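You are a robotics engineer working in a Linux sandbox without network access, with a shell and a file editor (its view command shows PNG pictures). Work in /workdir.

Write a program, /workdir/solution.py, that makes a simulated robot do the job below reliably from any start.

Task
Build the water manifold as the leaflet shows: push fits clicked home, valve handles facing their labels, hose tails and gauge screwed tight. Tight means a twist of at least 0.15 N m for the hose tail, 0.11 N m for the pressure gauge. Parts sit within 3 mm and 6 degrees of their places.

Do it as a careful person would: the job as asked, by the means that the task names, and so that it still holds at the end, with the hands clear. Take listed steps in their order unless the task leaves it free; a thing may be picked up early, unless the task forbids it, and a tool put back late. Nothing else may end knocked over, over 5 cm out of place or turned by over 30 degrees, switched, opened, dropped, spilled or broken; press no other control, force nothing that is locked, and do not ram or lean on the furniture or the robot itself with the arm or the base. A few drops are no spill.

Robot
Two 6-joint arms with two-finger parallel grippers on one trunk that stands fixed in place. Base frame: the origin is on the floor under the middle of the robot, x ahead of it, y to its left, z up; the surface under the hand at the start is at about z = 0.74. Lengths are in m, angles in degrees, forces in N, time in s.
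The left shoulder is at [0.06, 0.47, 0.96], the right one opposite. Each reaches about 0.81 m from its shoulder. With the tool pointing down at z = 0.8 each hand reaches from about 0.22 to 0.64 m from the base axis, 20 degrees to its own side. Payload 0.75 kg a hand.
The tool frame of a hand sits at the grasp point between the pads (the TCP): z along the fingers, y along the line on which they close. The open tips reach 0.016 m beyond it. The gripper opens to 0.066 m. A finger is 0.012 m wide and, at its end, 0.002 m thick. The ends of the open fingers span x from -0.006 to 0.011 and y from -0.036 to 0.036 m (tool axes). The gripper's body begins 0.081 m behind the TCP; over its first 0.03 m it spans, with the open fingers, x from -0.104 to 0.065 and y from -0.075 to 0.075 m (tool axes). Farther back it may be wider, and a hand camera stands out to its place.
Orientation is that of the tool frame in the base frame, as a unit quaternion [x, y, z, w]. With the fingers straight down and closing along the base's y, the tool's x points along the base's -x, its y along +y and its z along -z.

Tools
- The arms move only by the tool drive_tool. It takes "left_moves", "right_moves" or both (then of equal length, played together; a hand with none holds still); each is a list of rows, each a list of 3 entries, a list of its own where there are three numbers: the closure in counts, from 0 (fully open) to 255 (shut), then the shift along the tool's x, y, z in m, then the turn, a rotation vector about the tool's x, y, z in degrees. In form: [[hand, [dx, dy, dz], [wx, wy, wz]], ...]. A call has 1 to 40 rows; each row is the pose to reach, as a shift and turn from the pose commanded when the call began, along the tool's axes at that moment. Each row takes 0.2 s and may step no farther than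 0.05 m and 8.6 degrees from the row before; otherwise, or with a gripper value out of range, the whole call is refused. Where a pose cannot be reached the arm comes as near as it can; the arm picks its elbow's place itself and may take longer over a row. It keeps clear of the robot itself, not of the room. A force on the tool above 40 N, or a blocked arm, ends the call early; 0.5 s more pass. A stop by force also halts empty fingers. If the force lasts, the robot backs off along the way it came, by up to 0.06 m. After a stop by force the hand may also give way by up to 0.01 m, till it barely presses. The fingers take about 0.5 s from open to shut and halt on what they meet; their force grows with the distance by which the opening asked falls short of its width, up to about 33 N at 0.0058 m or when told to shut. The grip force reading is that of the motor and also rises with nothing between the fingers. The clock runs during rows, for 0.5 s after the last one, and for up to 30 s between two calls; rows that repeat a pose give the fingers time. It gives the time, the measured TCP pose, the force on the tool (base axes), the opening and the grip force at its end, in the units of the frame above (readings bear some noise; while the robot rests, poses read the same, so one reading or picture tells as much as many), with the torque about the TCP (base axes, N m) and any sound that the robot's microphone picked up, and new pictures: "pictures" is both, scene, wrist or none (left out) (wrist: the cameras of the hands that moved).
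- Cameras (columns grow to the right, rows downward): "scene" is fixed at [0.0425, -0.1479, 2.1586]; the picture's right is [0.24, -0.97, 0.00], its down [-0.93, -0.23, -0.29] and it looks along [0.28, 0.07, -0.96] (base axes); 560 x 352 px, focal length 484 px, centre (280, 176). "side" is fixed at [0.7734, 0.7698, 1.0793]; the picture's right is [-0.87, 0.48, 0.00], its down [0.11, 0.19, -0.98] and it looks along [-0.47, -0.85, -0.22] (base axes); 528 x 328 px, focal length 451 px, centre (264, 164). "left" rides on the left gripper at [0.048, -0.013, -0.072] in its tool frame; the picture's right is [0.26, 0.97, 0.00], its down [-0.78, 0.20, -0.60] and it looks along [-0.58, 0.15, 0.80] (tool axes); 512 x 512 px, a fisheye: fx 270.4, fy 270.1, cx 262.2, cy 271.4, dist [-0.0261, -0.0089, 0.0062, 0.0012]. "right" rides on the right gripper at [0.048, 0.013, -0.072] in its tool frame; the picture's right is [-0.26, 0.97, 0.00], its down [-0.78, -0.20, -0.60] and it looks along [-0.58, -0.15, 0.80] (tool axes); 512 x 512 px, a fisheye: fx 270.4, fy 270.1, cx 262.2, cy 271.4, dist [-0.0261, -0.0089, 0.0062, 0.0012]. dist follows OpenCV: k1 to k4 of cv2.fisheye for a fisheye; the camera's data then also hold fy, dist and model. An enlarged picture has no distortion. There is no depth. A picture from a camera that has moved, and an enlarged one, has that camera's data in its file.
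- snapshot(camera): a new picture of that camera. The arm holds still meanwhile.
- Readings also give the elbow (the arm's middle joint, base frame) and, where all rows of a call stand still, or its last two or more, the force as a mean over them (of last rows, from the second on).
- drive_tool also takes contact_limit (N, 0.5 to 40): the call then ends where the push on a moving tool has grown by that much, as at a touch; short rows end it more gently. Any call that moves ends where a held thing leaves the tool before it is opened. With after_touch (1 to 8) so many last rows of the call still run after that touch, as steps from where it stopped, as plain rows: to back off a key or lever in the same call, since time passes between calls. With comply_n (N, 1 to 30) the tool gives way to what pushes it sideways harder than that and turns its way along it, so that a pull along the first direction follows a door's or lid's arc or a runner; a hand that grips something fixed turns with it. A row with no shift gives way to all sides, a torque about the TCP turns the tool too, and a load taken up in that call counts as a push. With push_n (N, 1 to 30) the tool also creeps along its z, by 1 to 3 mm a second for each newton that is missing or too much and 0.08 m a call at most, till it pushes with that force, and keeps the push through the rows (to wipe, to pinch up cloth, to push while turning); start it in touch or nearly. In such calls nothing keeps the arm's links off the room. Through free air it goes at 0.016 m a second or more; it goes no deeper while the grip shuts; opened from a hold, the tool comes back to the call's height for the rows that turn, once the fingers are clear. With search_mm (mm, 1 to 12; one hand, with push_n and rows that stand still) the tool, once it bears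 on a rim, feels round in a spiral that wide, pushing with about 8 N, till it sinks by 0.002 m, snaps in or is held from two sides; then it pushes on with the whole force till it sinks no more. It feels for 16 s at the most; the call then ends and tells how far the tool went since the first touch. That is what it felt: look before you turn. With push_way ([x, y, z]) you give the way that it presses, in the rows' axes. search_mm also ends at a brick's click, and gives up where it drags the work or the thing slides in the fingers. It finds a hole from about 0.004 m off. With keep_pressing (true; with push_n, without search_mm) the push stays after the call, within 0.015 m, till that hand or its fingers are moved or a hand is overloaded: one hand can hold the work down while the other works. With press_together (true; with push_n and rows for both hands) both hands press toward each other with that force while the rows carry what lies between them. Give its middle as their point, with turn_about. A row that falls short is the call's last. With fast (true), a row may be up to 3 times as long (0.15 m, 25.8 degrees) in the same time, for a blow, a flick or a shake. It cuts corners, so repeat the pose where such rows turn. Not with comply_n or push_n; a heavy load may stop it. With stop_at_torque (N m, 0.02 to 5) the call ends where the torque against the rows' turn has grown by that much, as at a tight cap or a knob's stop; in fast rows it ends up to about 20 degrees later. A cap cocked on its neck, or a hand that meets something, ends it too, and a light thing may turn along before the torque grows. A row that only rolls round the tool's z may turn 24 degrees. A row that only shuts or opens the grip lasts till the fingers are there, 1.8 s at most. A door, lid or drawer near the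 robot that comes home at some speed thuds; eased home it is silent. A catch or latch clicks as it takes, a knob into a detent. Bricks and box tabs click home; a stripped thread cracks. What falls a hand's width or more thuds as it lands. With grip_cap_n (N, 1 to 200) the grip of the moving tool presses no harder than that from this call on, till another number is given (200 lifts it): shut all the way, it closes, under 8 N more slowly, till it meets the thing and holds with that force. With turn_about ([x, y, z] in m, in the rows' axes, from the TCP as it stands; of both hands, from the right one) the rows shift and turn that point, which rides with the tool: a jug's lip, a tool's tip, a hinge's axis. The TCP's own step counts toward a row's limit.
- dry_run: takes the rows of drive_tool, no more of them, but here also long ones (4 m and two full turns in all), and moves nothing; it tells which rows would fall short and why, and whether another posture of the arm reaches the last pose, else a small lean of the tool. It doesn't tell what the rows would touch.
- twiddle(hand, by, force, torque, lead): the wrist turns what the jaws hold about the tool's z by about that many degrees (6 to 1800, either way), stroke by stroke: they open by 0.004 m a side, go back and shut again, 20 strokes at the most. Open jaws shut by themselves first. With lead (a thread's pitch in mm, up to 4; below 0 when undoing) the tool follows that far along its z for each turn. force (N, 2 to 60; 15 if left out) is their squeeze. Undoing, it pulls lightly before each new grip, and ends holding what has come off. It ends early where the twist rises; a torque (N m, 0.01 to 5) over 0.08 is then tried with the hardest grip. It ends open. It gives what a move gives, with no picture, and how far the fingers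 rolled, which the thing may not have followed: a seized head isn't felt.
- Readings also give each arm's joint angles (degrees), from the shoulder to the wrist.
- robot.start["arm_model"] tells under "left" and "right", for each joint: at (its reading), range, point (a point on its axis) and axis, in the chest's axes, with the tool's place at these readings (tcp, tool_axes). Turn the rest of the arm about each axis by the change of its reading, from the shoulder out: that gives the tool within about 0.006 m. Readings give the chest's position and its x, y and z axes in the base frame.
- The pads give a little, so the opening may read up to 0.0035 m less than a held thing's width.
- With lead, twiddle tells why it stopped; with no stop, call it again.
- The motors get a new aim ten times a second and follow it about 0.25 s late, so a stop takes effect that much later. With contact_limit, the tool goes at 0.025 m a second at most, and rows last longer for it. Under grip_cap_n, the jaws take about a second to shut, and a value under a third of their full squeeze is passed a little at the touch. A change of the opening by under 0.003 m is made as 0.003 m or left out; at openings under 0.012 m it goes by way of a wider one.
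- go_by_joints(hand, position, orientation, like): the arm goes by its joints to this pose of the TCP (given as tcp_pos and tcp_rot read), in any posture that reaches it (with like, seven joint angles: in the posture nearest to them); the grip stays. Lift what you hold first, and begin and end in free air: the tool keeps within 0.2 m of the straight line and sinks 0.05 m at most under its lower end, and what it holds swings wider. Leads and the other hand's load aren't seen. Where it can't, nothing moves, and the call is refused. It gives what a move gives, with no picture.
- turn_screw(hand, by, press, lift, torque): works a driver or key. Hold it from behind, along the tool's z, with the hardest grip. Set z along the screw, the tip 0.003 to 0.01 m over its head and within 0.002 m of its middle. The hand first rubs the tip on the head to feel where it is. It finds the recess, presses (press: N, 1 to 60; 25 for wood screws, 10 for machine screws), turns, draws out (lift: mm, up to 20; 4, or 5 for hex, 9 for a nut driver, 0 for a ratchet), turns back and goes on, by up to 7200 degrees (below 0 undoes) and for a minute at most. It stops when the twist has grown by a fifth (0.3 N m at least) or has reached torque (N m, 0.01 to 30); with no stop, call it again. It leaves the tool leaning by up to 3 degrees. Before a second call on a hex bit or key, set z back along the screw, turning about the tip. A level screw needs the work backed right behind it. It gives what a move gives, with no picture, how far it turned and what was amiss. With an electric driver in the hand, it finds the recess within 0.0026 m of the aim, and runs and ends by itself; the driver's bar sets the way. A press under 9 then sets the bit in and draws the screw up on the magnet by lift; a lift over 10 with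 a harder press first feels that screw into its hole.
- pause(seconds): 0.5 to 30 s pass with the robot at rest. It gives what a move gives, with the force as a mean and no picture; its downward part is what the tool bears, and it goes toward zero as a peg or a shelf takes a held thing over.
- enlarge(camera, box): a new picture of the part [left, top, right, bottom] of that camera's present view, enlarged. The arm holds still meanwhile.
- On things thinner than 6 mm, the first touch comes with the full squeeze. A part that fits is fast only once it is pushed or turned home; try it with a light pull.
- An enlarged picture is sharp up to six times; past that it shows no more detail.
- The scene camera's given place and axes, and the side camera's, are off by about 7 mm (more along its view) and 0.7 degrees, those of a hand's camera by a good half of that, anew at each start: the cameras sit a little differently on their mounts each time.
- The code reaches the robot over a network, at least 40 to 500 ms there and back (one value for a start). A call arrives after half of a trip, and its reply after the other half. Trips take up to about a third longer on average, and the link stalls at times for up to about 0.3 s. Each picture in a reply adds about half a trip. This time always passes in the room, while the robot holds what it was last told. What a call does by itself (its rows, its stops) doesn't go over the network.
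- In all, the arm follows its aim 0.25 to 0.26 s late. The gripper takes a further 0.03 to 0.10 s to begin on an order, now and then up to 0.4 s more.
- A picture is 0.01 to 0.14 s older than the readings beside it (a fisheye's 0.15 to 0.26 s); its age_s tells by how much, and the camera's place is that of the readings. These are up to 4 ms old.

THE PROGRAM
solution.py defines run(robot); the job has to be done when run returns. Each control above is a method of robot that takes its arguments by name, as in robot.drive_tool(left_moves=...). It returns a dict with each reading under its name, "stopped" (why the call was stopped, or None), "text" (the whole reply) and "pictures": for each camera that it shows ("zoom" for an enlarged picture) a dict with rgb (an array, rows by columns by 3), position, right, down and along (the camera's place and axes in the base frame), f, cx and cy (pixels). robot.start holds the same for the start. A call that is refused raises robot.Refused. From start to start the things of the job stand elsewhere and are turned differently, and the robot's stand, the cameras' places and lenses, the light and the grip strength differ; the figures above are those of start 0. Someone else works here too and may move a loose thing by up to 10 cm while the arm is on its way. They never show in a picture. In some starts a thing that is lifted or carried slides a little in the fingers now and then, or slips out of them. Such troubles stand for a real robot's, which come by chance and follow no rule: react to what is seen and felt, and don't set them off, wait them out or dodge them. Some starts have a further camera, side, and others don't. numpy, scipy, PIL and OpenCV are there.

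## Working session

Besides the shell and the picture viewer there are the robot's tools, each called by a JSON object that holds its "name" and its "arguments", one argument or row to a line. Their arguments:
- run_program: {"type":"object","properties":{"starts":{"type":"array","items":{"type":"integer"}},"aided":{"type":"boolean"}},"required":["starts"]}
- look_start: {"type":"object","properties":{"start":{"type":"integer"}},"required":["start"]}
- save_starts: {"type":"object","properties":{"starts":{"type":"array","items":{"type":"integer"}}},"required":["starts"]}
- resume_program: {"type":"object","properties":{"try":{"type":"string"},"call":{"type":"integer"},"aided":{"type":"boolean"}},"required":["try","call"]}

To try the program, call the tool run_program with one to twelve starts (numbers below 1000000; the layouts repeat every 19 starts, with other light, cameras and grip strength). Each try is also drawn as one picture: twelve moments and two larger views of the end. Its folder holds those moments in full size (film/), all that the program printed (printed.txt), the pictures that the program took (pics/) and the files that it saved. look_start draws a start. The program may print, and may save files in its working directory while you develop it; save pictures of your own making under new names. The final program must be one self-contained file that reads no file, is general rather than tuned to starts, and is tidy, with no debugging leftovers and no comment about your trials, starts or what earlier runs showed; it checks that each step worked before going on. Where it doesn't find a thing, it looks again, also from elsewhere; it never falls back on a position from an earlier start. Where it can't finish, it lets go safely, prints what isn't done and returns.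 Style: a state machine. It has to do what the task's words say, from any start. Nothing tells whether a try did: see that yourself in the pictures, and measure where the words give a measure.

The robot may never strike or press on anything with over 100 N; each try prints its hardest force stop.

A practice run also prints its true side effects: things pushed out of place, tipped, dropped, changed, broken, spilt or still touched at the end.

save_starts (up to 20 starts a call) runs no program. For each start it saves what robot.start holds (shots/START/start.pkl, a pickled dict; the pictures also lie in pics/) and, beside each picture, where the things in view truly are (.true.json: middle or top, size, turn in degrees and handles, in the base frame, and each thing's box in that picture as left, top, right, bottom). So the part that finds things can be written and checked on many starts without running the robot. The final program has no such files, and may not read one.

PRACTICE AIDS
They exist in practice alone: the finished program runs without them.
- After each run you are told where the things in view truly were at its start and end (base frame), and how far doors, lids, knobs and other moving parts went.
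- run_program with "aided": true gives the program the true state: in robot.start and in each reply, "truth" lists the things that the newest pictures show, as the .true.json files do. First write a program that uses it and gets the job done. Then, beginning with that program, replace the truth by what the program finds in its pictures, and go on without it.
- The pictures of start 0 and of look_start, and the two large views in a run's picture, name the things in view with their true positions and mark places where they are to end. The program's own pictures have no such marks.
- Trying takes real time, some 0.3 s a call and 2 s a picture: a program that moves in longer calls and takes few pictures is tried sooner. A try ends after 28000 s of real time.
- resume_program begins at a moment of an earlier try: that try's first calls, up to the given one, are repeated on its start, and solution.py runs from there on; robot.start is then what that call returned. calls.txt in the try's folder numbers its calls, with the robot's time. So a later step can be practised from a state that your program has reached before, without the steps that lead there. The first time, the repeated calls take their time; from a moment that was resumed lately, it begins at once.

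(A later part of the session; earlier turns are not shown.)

View /workdir/pics/a.png

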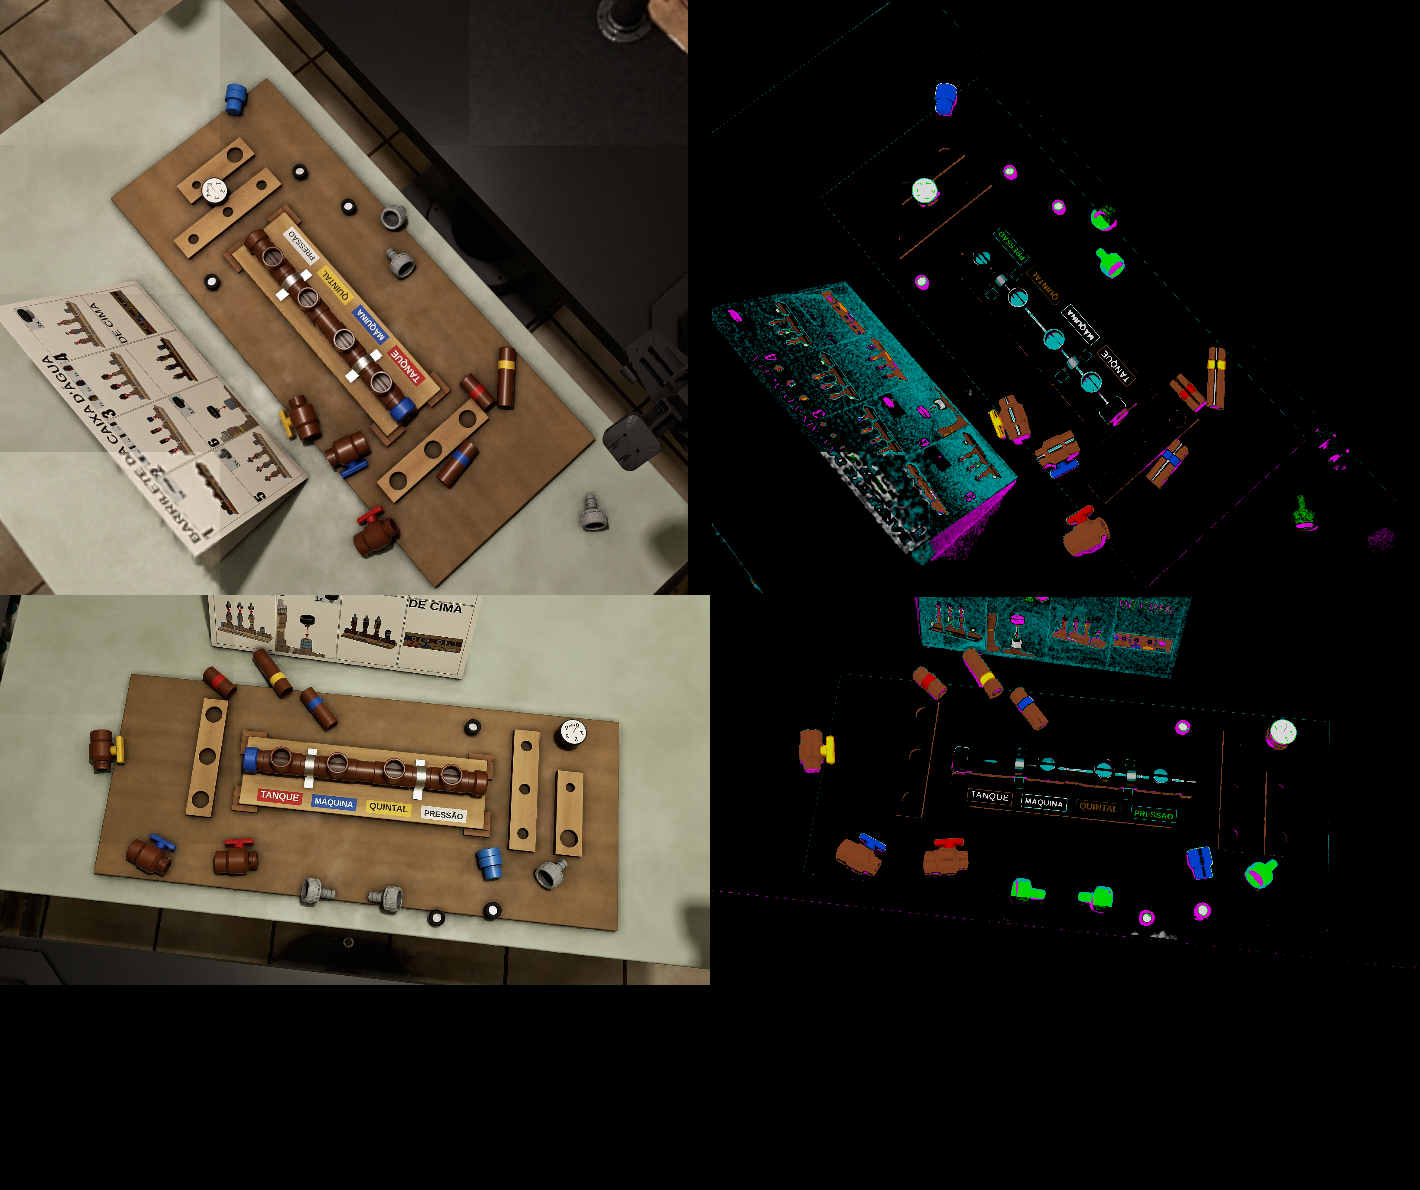

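```bash
cd /workdir && ls -la . src dev && wc -l src/*
```

```text
.:
total 124
drwxr-xr-x  8 agent agent  4096 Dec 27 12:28 .
drwxr-xr-x 22 root  root   4096 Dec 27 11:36 ..
-rw-r--r--  1 agent agent   390 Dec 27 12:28 build.py
drwxr-xr-x  4 agent agent  4096 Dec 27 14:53 dev
drwxr-xr-x  2 agent agent  4096 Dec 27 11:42 pics
drwxr-xr-x 50 agent agent  4096 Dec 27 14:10 runs
drwxr-xr-x 21 agent agent  4096 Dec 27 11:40 shots
-rw-r--r--  1 agent agent 85099 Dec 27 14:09 solution.py
drwxr-xr-x  2 agent agent  4096 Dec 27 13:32 src
drwxr-xr-x  3 agent agent  4096 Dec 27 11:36 start0

dev:
total 217364
drwxr-xr-x 4 agent agent      4096 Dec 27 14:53 .
drwxr-xr-x 8 agent agent      4096 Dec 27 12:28 ..
drwxr-xr-x 2 agent agent      4096 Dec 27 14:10 __pycache__
-rw-r--r-- 1 agent agent      3950 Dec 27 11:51 base.py
-rw-r--r-- 1 agent agent      7089 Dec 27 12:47 bundle.py
-rw-r--r-- 1 agent agent    308724 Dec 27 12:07 cal13.pkl
-rw-r--r-- 1 agent agent 206251424 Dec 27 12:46 close.pkl
-rw-r--r-- 1 agent agent      2193 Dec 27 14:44 data.py
-rw-r--r-- 1 agent agent      4288 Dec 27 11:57 dbg.py
-rw-r--r-- 1 agent agent      9074 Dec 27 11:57 fit.py
-rw-r--r-- 1 agent agent  15559259 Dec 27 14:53 labels.pkl
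-rwxr-xr-x 1 agent agent       290 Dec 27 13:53 lg.sh
-rw-r--r-- 1 agent agent      1999 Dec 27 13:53 log.py
-rw-r--r-- 1 agent agent    133432 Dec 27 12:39 looks.pkl
-rw-r--r-- 1 agent agent      1108 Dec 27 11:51 mv.py
-rw-r--r-- 1 agent agent       778 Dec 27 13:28 pick.py
-rw-r--r-- 1 agent agent      4356 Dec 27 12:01 pm.py
-rw-r--r-- 1 agent agent      5942 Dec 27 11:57 shapes.py
-rw-r--r-- 1 agent agent     79929 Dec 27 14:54 sol.py
-rw-r--r-- 1 agent agent      1258 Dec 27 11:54 t1.py
-rw-r--r-- 1 agent agent       847 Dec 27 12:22 t10.py
-rw-r--r-- 1 agent agent       847 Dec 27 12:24 t11.py
-rw-r--r-- 1 agent agent      1768 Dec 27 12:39 t12.py
-rw-r--r-- 1 agent agent       480 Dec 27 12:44 t13.py
-rw-r--r-- 1 agent agent      1175 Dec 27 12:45 t14.py
-rw-r--r-- 1 agent agent       936 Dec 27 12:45 t15.py
-rw-r--r-- 1 agent agent      1084 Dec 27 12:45 t16.py
-rw-r--r-- 1 agent agent       814 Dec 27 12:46 t17.py
-rw-r--r-- 1 agent agent      2801 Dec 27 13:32 t18.py
-rw-r--r-- 1 agent agent      1054 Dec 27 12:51 t19.py
-rw-r--r-- 1 agent agent       834 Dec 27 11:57 t2.py
-rw-r--r-- 1 agent agent      1204 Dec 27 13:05 t20.py
-rw-r--r-- 1 agent agent      1159 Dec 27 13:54 t21.py
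-rw-r--r-- 1 agent agent       674 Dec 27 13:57 t22.py
-rw-r--r-- 1 agent agent      1537 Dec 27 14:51 t23.py
-rw-r--r-- 1 agent agent       779 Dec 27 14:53 t24.py
-rw-r--r-- 1 agent agent       802 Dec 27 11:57 t3.py
-rw-r--r-- 1 agent agent      1594 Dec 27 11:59 t4.py
-rw-r--r-- 1 agent agent      2031 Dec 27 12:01 t5.py
-rw-r--r-- 1 agent agent       960 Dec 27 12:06 t6.py
-rw-r--r-- 1 agent agent      1648 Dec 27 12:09 t7.py
-rw-r--r-- 1 agent agent       404 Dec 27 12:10 t8.py
-rw-r--r-- 1 agent agent      1262 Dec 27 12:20 t9.py
-rw-r--r-- 1 agent agent      2007 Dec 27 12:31 truth.py
drwxr-xr-x 2 agent agent      4096 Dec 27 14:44 views
-rw-r--r-- 1 agent agent      2240 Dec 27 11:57 wm.py
-rw-r--r-- 1 agent agent      3095 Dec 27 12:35 x1.py
-rw-r--r-- 1 agent agent      5731 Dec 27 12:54 x2.py
-rw-r--r-- 1 agent agent      1529 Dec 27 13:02 x3.py
-rw-r--r-- 1 agent agent      9191 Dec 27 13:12 x4.py
-rw-r--r-- 1 agent agent      6884 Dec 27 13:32 x5.py
-rw-r--r-- 1 agent agent      6022 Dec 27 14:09 x6.py

src:
total 100
drwxr-xr-x 2 agent agent  4096 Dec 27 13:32 .
drwxr-xr-x 8 agent agent  4096 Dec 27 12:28 ..
-rw-r--r-- 1 agent agent  3131 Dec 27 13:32 00_geometry.py
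-rw-r--r-- 1 agent agent  7511 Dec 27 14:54 10_shapes.py
-rw-r--r-- 1 agent agent 10425 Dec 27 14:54 20_fitting.py
-rw-r--r-- 1 agent agent 10391 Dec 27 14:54 30_models.py
-rw-r--r-- 1 agent agent 11871 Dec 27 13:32 40_arm.py
-rw-r--r-- 1 agent agent 18892 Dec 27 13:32 50_planning.py
-rw-r--r-- 1 agent agent  4857 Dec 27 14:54 60_survey.py
-rw-r--r-- 1 agent agent 12851 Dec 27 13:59 70_hands.py
  112 src/00_geometry.py
  159 src/10_shapes.py
  202 src/20_fitting.py
  176 src/30_models.py
  225 src/40_arm.py
  342 src/50_planning.py
   92 src/60_survey.py
  239 src/70_hands.py
 1547 total
```

```bash
cd /workdir && cat src/00_geometry.py src/10_shapes.py src/20_fitting.py
```

```text
"""Builds the water manifold of the leaflet.

The steps, in the leaflet's order: three risers and the gauge adaptor are pushed into the
manifold, the valves onto the risers, the strainer washers are laid into the valves, the hose
tails and the gauge are screwed tight.

Everything is placed in the board's frame: its origin lies on the table under the middle of the
manifold, x points away from the labels and z up. Shapes of the board and the parts are fitted
to the pictures; the same fits calibrate each arm as it works. Lengths are in metres and angles
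in degrees, unless said otherwise. Poses are 4 x 4 matrices.
"""
import itertools
import re

import cv2
import numpy as np
from scipy.sparse.csgraph import dijkstra
from scipy.spatial import ConvexHull
from scipy.spatial.transform import Rotation

MM = 1e-3
rad, deg, norm = np.radians, np.degrees, np.linalg.norm


# ---------------------------------------------------------------------------------- geometry
def unit(v):
    v = np.asarray(v, float)
    return v / norm(v, axis=-1, keepdims=True)


def shift(x=0.0, y=0.0, z=0.0):
    T = np.tile(np.eye(4), np.broadcast(x, y, z).shape + (1, 1))
    T[..., 0, 3], T[..., 1, 3], T[..., 2, 3] = x, y, z
    return T


def turn(axis, angle):
    T = np.tile(np.eye(4), np.shape(angle) + (1, 1))
    i, j = (axis + 1) % 3, (axis + 2) % 3
    T[..., i, i] = T[..., j, j] = np.cos(rad(angle))
    T[..., j, i] = np.sin(rad(angle))
    T[..., i, j] = -T[..., j, i]
    return T


def rx(angle):
    return turn(0, angle)


def ry(angle):
    return turn(1, angle)


def rz(angle):
    return turn(2, angle)


def pose(rotation, position):
    T = shift(*position)
    T[:3, :3] = rotation
    return T


def inv(T):
    back = T.copy()
    back[..., :3, :3] = np.swapaxes(T[..., :3, :3], -1, -2)
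    back[..., :3, 3] = -np.einsum('...ij,...j->...i', back[..., :3, :3], T[..., :3, 3])
    return back


def apply(T, points):
    return np.asarray(points) @ T[:3, :3].T + T[:3, 3]


def twist(d):
    """The pose of a shift and a rotation vector (in radians)."""
    return pose(Rotation.from_rotvec(d[3:]).as_matrix(), d[:3])


def untwist(T):
    return np.r_[T[:3, 3], Rotation.from_matrix(T[:3, :3]).as_rotvec()]


def adjoint(T):
    """Takes a small motion in the frame T to the same motion in T's parent frame."""
    R = T[:3, :3]
    return np.block([[R, np.cross(T[:3, 3], R.T).T], [np.zeros((3, 3)), R]])


def spread(mm, degrees, frame=None):
    """A covariance of small motions, given along the axes of a frame and about its origin."""
    A = np.eye(6) if frame is None else adjoint(frame)
    return A @ np.diag(np.r_[np.ones(3) * mm * MM, np.ones(3) * rad(degrees)] ** 2) @ A.T


def angle_between(a, b):
    return deg(np.arccos(np.clip(np.sum(unit(a) * unit(b), axis=-1), -1, 1)))


def wrap(angle):
    return (angle + 180) % 360 - 180


def heading(v):
    return deg(np.arctan2(v[..., 1], v[..., 0]))


def tool_turn(azimuth, lean, roll=0):
    """Fingers that lean from straight down toward the azimuth; at roll 0 the camera is underneath."""
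    return rz(azimuth) @ ry(180 - np.asarray(lean)) @ rz(roll)


# ------------------------------------------------------------------------------------ shapes
COLOURS = dict(     # red, green, blue, and how far the hue and the brightness vary
    unknown=(120, 120, 120, 0.01, 0.01), finger=(14, 14, 14, 0.01, 0.01),
    table=(175, 177, 157, 0.022, 0.05), board=(138, 106, 68, 0.04, 0.07), wood=(188, 148, 94, 0.05, 0.08),
    cleat=(140, 88, 52, 0.08, 0.1), hole=(70, 53, 34, 0.07, 0.12), pvc=(90, 46, 26, 0.17, 0.15),
    bore=(26, 16, 12, 0.15, 0.15), red=(165, 35, 32, 0.3, 0.15), blue=(46, 90, 155, 0.22, 0.16),
    yellow=(209, 175, 50, 0.2, 0.13), white=(230, 229, 224, 0.05, 0.07), grey=(140, 139, 131, 0.03, 0.1),
    shade=(48, 48, 44, 0.06, 0.2), black=(20, 19, 17, 0.1, 0.13), brass=(130, 96, 32, 0.15, 0.15),
    steel=(155, 152, 140, 0.06, 0.14), paper=(186, 178, 160, 0.025, 0.06))
MAT = {name: i for i, name in enumerate(COLOURS)}


class Revolved:
    """A solid of revolution about its own z. The profile runs from the bottom over the
    outside to the top: (z, r, material of the stretch that ends here), in mm."""

    def __init__(self, profile, frame=shift()):
        self.profile, self.frame, self.back = profile, frame, np.linalg.inv(frame)
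        self.z, self.r = (np.array([p[k] for p in profile], float) * MM for k in (0, 1))
        self.mat = np.array([MAT[p[2]] for p in profile[1:]])
        self.centre = apply(frame, [0, 0, (self.z.min() + self.z.max()) / 2])
        self.size = np.hypot(np.ptp(self.z) / 2, self.r.max())
        dz, dr = np.diff(self.z), np.diff(self.r)
        self.flat = np.abs(dz) < 1e-7
        self.slope = dr / np.where(self.flat, 1, dz)
        self.normal = unit(np.stack([dz, -dr], 1))

    def moved(self, T):
        return Revolved(self.profile, T @ self.frame)

    def hit(self, eye, rays):
        o, d = apply(self.back, eye), rays @ self.back[:3, :3].T
        k, z0, z1, r0, r1 = self.slope, self.z[:-1], self.z[1:], self.r[:-1], self.r[1:]
        dz = d[:, 2:] + 1e-12
        ro = r0 + k * (o[2] - z0)
        a = (d[:, :1] ** 2 + d[:, 1:2] ** 2) - (k * dz) ** 2 + 1e-14
        b = (d[:, :2] @ o[:2])[:, None] - ro * k * dz
        disc = b * b - a * (o[0] ** 2 + o[1] ** 2 - ro * ro)
        root = np.sqrt(np.maximum(disc, 0))
        best = np.full(a.shape, np.inf)
        for t in ((-b - root) / a, (-b + root) / a):
            z = o[2] + t * dz
            ok = (disc > 0) & (t > 0) & ((z - z0) * (z - z1) <= 0) & ~self.flat
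            best = np.where(ok & (t < best), t, best)
        t = (z0 - o[2]) / dz
        r = np.hypot(o[0] + t * d[:, :1], o[1] + t * d[:, 1:2])
        best = np.where(self.flat & (t > 0) & ((r - r0) * (r - r1) <= 0), t, best)
        i = best.argmin(1)
        t = best[np.arange(len(d)), i]
        out = unit(o[:2] + np.where(np.isfinite(t), t, 0)[:, None] * d[:, :2] + 1e-12)
        normal = np.concatenate([out * self.normal[i, :1], self.normal[i, 1:]], 1)
        return t, self.mat[i], normal @ self.back[:3, :3]

    def outline(self, eye, step):
        o = apply(self.back, eye)
        points, tangents = [], []
        for z, r in zip(self.z, self.r):
            if r > 0:
                n = max(10, int(2 * np.pi * r / step))
                a = np.arange(n) * (2 * np.pi / n)
                points.append(np.stack([r * np.cos(a), r * np.sin(a), 0 * a + z], 1))
                tangents.append(np.stack([-np.sin(a), np.cos(a), 0 * a], 1))
        for i in np.flatnonzero(~self.flat & (self.normal[:, 0] > 0)):
            c = (self.r[i] + self.slope[i] * (o[2] - self.z[i])) / (np.hypot(o[0], o[1]) + 1e-9)
            r, z = self.r[i:i + 2], self.z[i:i + 2]
            for a in np.arctan2(o[1], o[0]) + np.arccos(c) * np.array([1, -1]) if abs(c) < 1 else ():
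                add_line(points, tangents, *np.stack([r * np.cos(a), r * np.sin(a), z], 1), step)
        return apply(self.frame, np.vstack(points)), np.vstack(tangents) @ self.frame[:3, :3].T


class Convex:
    """The convex hull of some corners (in mm)."""

    def __init__(self, corners, material):
        self.corners = np.array(corners, float) * MM
        self.mat = MAT[material]
        self.centre = (self.corners.min(0) + self.corners.max(0)) / 2
        self.size = norm(self.corners - self.centre, axis=1).max()
        hull = ConvexHull(self.corners)
        self.planes = np.unique(hull.equations.round(7), axis=0)
        self.edges = [np.intersect1d(hull.simplices[i], hull.simplices[j])
                      for i, near in enumerate(hull.neighbors) for j in near
                      if i < j and hull.equations[i, :3] @ hull.equations[j, :3] < 0.999]

    def hit(self, eye, rays):
        rate = rays @ self.planes[:, :3].T + 1e-13
        t = -(self.planes[:, :3] @ eye + self.planes[:, 3]) / rate
        entry = np.where(rate < 0, t, -np.inf)
        near, far = entry.max(1), np.where(rate > 0, t, np.inf).min(1)
        return (np.where((near <= far) & (near > 0), near, np.inf), np.full(len(rays), self.mat),
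                self.planes[entry.argmax(1), :3])

    def outline(self, eye, step):
        points, tangents = [], []
        for edge in self.edges:
            add_line(points, tangents, *self.corners[edge], step)
        return np.vstack(points), np.vstack(tangents)


def add_line(points, tangents, a, b, step):
    length = np.sqrt((b - a) @ (b - a))
    n = int(length / step + 0.6)
    points.append(a + (b - a) * ((np.arange(n) + 0.5) / max(n, 1))[:, None])
    tangents.append(np.repeat((b - a)[None] / length, n, 0))


def cuboid(x, y, z, material):
    return Convex(list(itertools.product(x, y, z)), material)


def cast(bodies, rays):
    """The first hit of rays from the origin on bodies [(solids, pose)]: depth, material, normal."""
    depth, mat, normal = np.full(len(rays), np.inf), np.zeros(len(rays), int), np.zeros((len(rays), 3))
    for solids, T in bodies:
        eye, local = -T[:3, 3] @ T[:3, :3], rays @ T[:3, :3]
        for solid in solids:
            to = solid.centre - eye
            along = local @ to
            i = np.flatnonzero((to @ to - along ** 2 < solid.size ** 2) & (along > -solid.size))
            if len(i):
                t, m, n = solid.hit(eye, local[i])
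                first = t < depth[i]
                i = i[first]
                depth[i], mat[i], normal[i] = t[first], m[first], n[first] @ T[:3, :3].T
    return depth, mat, normal


class Block:
    """A box, or a cylinder along its z, that the hands keep clear of."""

    def __init__(self, frame, half, is_round=False):
        self.frame, self.back, self.half, self.is_round = frame, inv(frame), np.array(half), is_round

    def moved(self, T):
        return Block(T @ self.frame, self.half, self.is_round)

    def distance(self, points):
        x, y, z = self.back[:3, :3] @ points.T + self.back[:3, 3:]
        z = np.abs(z) - self.half[2]
        if self.is_round:
            x = np.sqrt(x * x + y * y) - self.half[0]
            y = np.minimum(x, 0)
            inside = np.maximum(x, z)
        else:
            x, y = np.abs(x) - self.half[0], np.abs(y) - self.half[1]
            inside = np.maximum(np.maximum(x, y), z)
        x, y, z = np.maximum(x, 0), np.maximum(y, 0), np.maximum(z, 0)
        return np.sqrt(x * x + y * y + z * z) + np.minimum(inside, 0)


def box(x, y, z):
    ranges = np.array([x, y, z]) * MM
    return Block(shift(*ranges.mean(1)), np.abs(np.diff(ranges)[:, 0]) / 2)


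def drum(z0, z1, r):
    return Block(shift(z=(z0 + z1) / 2 * MM), np.array([r, r, (z1 - z0) / 2]) * MM, True)


# ---------------------------------------------------------------- fitting shapes to pictures
def features(rgb):
    """Red and blue against green, and brightness: logarithms, so that light cancels in a contrast."""
    log = np.log(np.asarray(rgb, np.float32) + 12)
    r, g, b = log[..., 0], log[..., 1], log[..., 2]
    return np.stack([r - g, b - g, 0.1 * (r + g + b)], -1)


LOOKS = features([colour[:3] for colour in COLOURS.values()])


def lookup(image, uv):
    flat = (uv.reshape(-1, 2) - 0.5).astype(np.float32)
    rows = np.resize(flat, (len(flat) // 1024 + 1, 1024, 2))
    values = cv2.remap(image, rows, None, cv2.INTER_LINEAR, borderMode=cv2.BORDER_REPLICATE)
    return values.reshape(rows.shape[0] * 1024, -1)[:len(flat)].reshape(uv.shape[:-1] + (-1,))


class View:
    """A picture with its camera's optics."""

    def __init__(self, picture):
        self.rgb = picture['rgb']
        self.size = np.array(self.rgb.shape[1::-1])
        self.f = picture['f']
        self.focal = np.array([self.f, picture.get('fy', self.f)])
        self.centre = np.array([picture['cx'], picture['cy']])
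        self.fisheye = np.array(picture['dist']) if picture.get('model') == 'fisheye' else None
        u, _, v = np.linalg.svd(np.array([picture[k] for k in ('right', 'down', 'along')], float).T)
        self.stated = pose(u @ v, picture['position'])
        self.blurred = {}

    def bend(self, angle):
        k, a = self.fisheye, np.minimum(angle, 1.3) ** 2
        return 1 + a * (k[0] + a * (k[1] + a * (k[2] + a * k[3])))

    def project(self, points):
        if self.fisheye is None:
            return self.centre + self.focal * points[..., :2] / np.maximum(points[..., 2:], 1e-4)
        r = np.maximum(np.hypot(points[..., :1], points[..., 1:2]), 1e-12)
        angle = np.arctan2(r, points[..., 2:])
        return self.centre + self.focal * points[..., :2] * (angle * self.bend(angle) / r)

    def rays(self, uv):
        xy = (uv - self.centre) / self.focal
        if self.fisheye is None:
            return unit(np.concatenate([xy, np.ones_like(xy[..., :1])], -1))
        angle = r = np.maximum(np.hypot(xy[..., :1], xy[..., 1:]), 1e-12)
        for _ in range(4):
            angle = r / self.bend(angle)
        return np.concatenate([xy / r * np.sin(angle), np.cos(angle)], -1)

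    def smooth(self, sigma):
        """The colours and the features of the picture, blurred."""
        if sigma not in self.blurred:
            if sigma > 1.2:
                rgb, look = self.smooth(1.2)
                self.blurred[sigma] = rgb, cv2.GaussianBlur(look, (0, 0), sigma)
            else:
                rgb = cv2.GaussianBlur(self.rgb.astype(np.float32), (0, 0), sigma)
                self.blurred[sigma] = rgb, features(rgb)
        return self.blurred[sigma]

    def shows(self, uv, margin=4):
        u, v = uv[..., 0], uv[..., 1]
        ok = (u > margin) & (v > margin) & (u < self.size[0] - margin) & (v < self.size[1] - margin)
        if self.fisheye is not None:
            ok &= np.hypot(u - self.centre[0], v - self.centre[1]) < 1.06 * self.f - margin
        return ok


class Edges:
    """The edges of a body that a view should show, with the contrast expected across each."""

    def __init__(self, view, solids, T, others, pitch=5.0, most=1000):
        eye = inv(T)[:3, 3]
        lines = [s.outline(eye, pitch * max(norm(s.centre - eye) - 0.4 * s.size, 0.08) / view.f)
                 for s in solids]
        points, tangent = (np.vstack(column) for column in zip(*lines))
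        seen = apply(T, points)
        uv, far = view.project(seen), norm(seen, axis=1)
        bodies = [(solids, T)] + list(others)
        i = np.flatnonzero(view.shows(uv) & (seen[:, 2] > 0.01))
        i = i[np.linspace(0, len(i) - 1, min(len(i), 4 * most)).astype(int)]
        i = i[cast(bodies, seen[i] / far[i, None])[0] > far[i] - 0.6 * MM]
        i = i[np.linspace(0, len(i) - 1, min(len(i), 2 * most)).astype(int)]
        along = view.project(apply(T, points[i] + 1e-4 * tangent[i])) - uv[i]
        across = unit(along[:, ::-1] * [1, -1] + 1e-12)
        beside = cast(bodies, view.rays(np.vstack([uv[i] + 1.5 * across, uv[i] - 1.5 * across])))
        (da, db), (ma, mb), (na, nb) = (np.split(column, 2) for column in beside)
        da, db = np.minimum(da, 9), np.minimum(db, 9)
        keep = (ma != mb) | (np.abs(da - db) > 0.004 + 0.02 * far[i]) | ((na * nb).sum(1) < 0.75)
        keep &= np.abs(np.minimum(da, db) - far[i]) < 0.005 + 8 * far[i] / view.f
        keep &= norm(along, axis=1) > 0.25e-4 * view.f / far[i]
        if np.all(solids[0].mat == MAT['finger']):
            keep &= (points[i, 2] > -0.03) & (np.minimum(ma, mb) == MAT['unknown'])
            ma, mb = (np.where(m == MAT['unknown'], MAT['white'], m) for m in (ma, mb))
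        else:
            keep &= (ma != MAT['finger']) & (mb != MAT['finger'])
        self.view, self.points, self.across = view, points[i][keep], across[keep]
        contrast = LOOKS[ma[keep]] - LOOKS[mb[keep]]
        self.strength = norm(contrast, axis=1)
        self.signed = (np.minimum(ma, mb)[keep] > 0) & (self.strength > 0.07)
        self.way = unit(contrast + 1e-9)

    def place(self, T):
        """The edges' pixels, and how these move with a small motion of the body."""
        steps = np.vstack([np.zeros(3), 1e-5 * np.eye(3)])
        uv = self.view.project(apply(T, self.points[:, None] + steps))
        moves = np.swapaxes(uv[:, 1:] - uv[:, :1], 1, 2) / 1e-5
        return uv[:, 0], np.concatenate([moves, np.cross(self.points[:, None], moves)], 2)

    def match(self, contrast):
        """How well measured contrasts (edges by trials by features) suit the expected ones, 0 to 1."""
        size = np.sqrt(np.einsum('ijk,ijk->ij', contrast, contrast)) + 1e-6
        part = (contrast @ self.way[:, :, None].astype(np.float32))[..., 0]
        signed = np.maximum(part, 0) * (0.3 + 0.7 * (part / size) ** 2)
        scale = np.clip(0.35 * self.strength, 0.04, 0.3)[:, None].astype(np.float32)
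        return np.where(self.signed[:, None], signed / (signed + scale), 0.6 * size / (size + 0.1))

    def candidates(self, T, reach):
        """Up to three edges of the picture across each model edge: offsets in pixels and their worth."""
        uv = self.view.project(apply(T, self.points))
        s = np.arange(-reach - 2, reach + 2.01, 0.5)
        line = uv[:, None] + s[:, None] * self.across[:, None]
        aside = self.across[:, None, ::-1] * [1.3, -1.3]
        colours, looks = (sum(lookup(image, line + k * aside) for k in (-1, 0, 1)) / 3
                          for image in self.view.smooth(0.8))
        worth = self.match(looks[:, 6:] - looks[:, :-6])[:, 1:-1]
        slope = norm(colours[:, 2:] - colours[:, :-2], axis=2)[:, 2:-2]
        before, here, after = slope[:, :-2], slope[:, 1:-1], slope[:, 2:]
        worth = worth * ((here >= before) & (here > after)) * here / (here + 1.5)
        offset = s[4:-4] + 0.25 * (after - before) / np.maximum(2 * here - before - after, 1e-6)
        best = np.argsort(-worth, axis=1)[:, :3]
        return uv, np.take_along_axis(offset, best, 1), np.take_along_axis(worth, best, 1)


class Fit:
    """A body's pose in the camera's frame, its covariance, and the share of its edges that were found."""

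    def __init__(self, T, cov, share, count):
        self.T, self.cov, self.share, self.count = T, cov, share, count


def search(views, solids, T, cov, others=(), rounds=6, trials=300):
    """Coarse alignment: draws poses from the prior and narrows in on those that suit the pictures."""
    random = np.random.default_rng(1)
    sets = [e for e in (Edges(v, solids, T, others, 8, 130) for v in views) if len(e.points) > 4]
    if not sets:
        return T
    placed = [e.place(T) for e in sets]
    prior = np.linalg.inv(cov)
    mean, wide = np.zeros(6), cov
    for k in range(rounds):
        d = mean + random.standard_normal((trials * (3 if k == 0 else 1), 6)) @ np.linalg.cholesky(wide).T
        d[0] = mean
        score, total = 0, 0
        for e, (uv, J) in zip(sets, placed):
            blur = np.sqrt(((J @ wide) * J).sum() / len(J) / 2)
            sigma = min((1.2, 2.0, 3.0, 4.5), key=lambda s: abs(s - 0.3 * blur))
            look, across = e.view.smooth(sigma)[1], (1.4 * sigma * e.across[:, None]).astype(np.float32)
            at = (uv[:, None] + (J @ d.T).transpose(0, 2, 1)).astype(np.float32)
            contrast = lookup(look, at + across) - lookup(look, at - across)
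            score = score + (e.match(contrast) * e.view.shows(at)).sum(0)
            total += len(uv)
        score = score / total - 0.002 * ((d @ prior) * d).sum(1)
        elite = d[np.argsort(-score)[:trials // 15]]
        mean = elite[:6].mean(0)
        wide = 0.7 * np.cov(elite.T) + 0.15 * wide
    return T @ twist(elite[0])


def refine(views, solids, T, cov, others=(), start=None, reaches=(7, 3), pitch=5.0):
    """Fine alignment on the pictures' edges, with the prior (T, cov)."""
    prior, now = np.linalg.inv(cov), T if start is None else start
    info, found, count = prior, 0, 0
    for reach in reaches:
        sets = [e for e in (Edges(v, solids, now, others, pitch) for v in views) if len(e.points) > 4]
        if not sets:
            break
        seen = [e.candidates(now, reach) for e in sets]
        for sigma in np.geomspace(0.6 * reach, max(0.7, 0.15 * reach), 5):
            info, pull, found, count = prior.copy(), -prior @ untwist(inv(T) @ now), 0, 0
            for e, (origin, offset, worth) in zip(sets, seen):
                uv, J = e.place(now)
                miss = offset - ((uv - origin) * e.across).sum(1)[:, None]
                weight = worth * np.exp(-0.25 * (miss / sigma) ** 2)
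                i = np.arange(len(uv)), weight.argmax(1)
                miss, weight, J = miss[i], weight[i], np.einsum('ni,nik->nk', e.across, J)
                info += J.T @ (J * weight[:, None]) * 0.3
                pull += J.T @ (weight * miss) * 0.3
                votes = np.where(e.signed, 1, 0.4)
                found += np.minimum(weight / np.where(e.signed, 0.3, 0.15), 1) @ votes
                count += votes.sum()
            now = now @ twist(np.linalg.solve(info, pull))
    return Fit(now, np.linalg.inv(info), found / max(count, 1), count)


def align(views, solids, T, cov, others=()):
    return refine(views, solids, T, cov, others, search(views, solids, T, cov, others))
```

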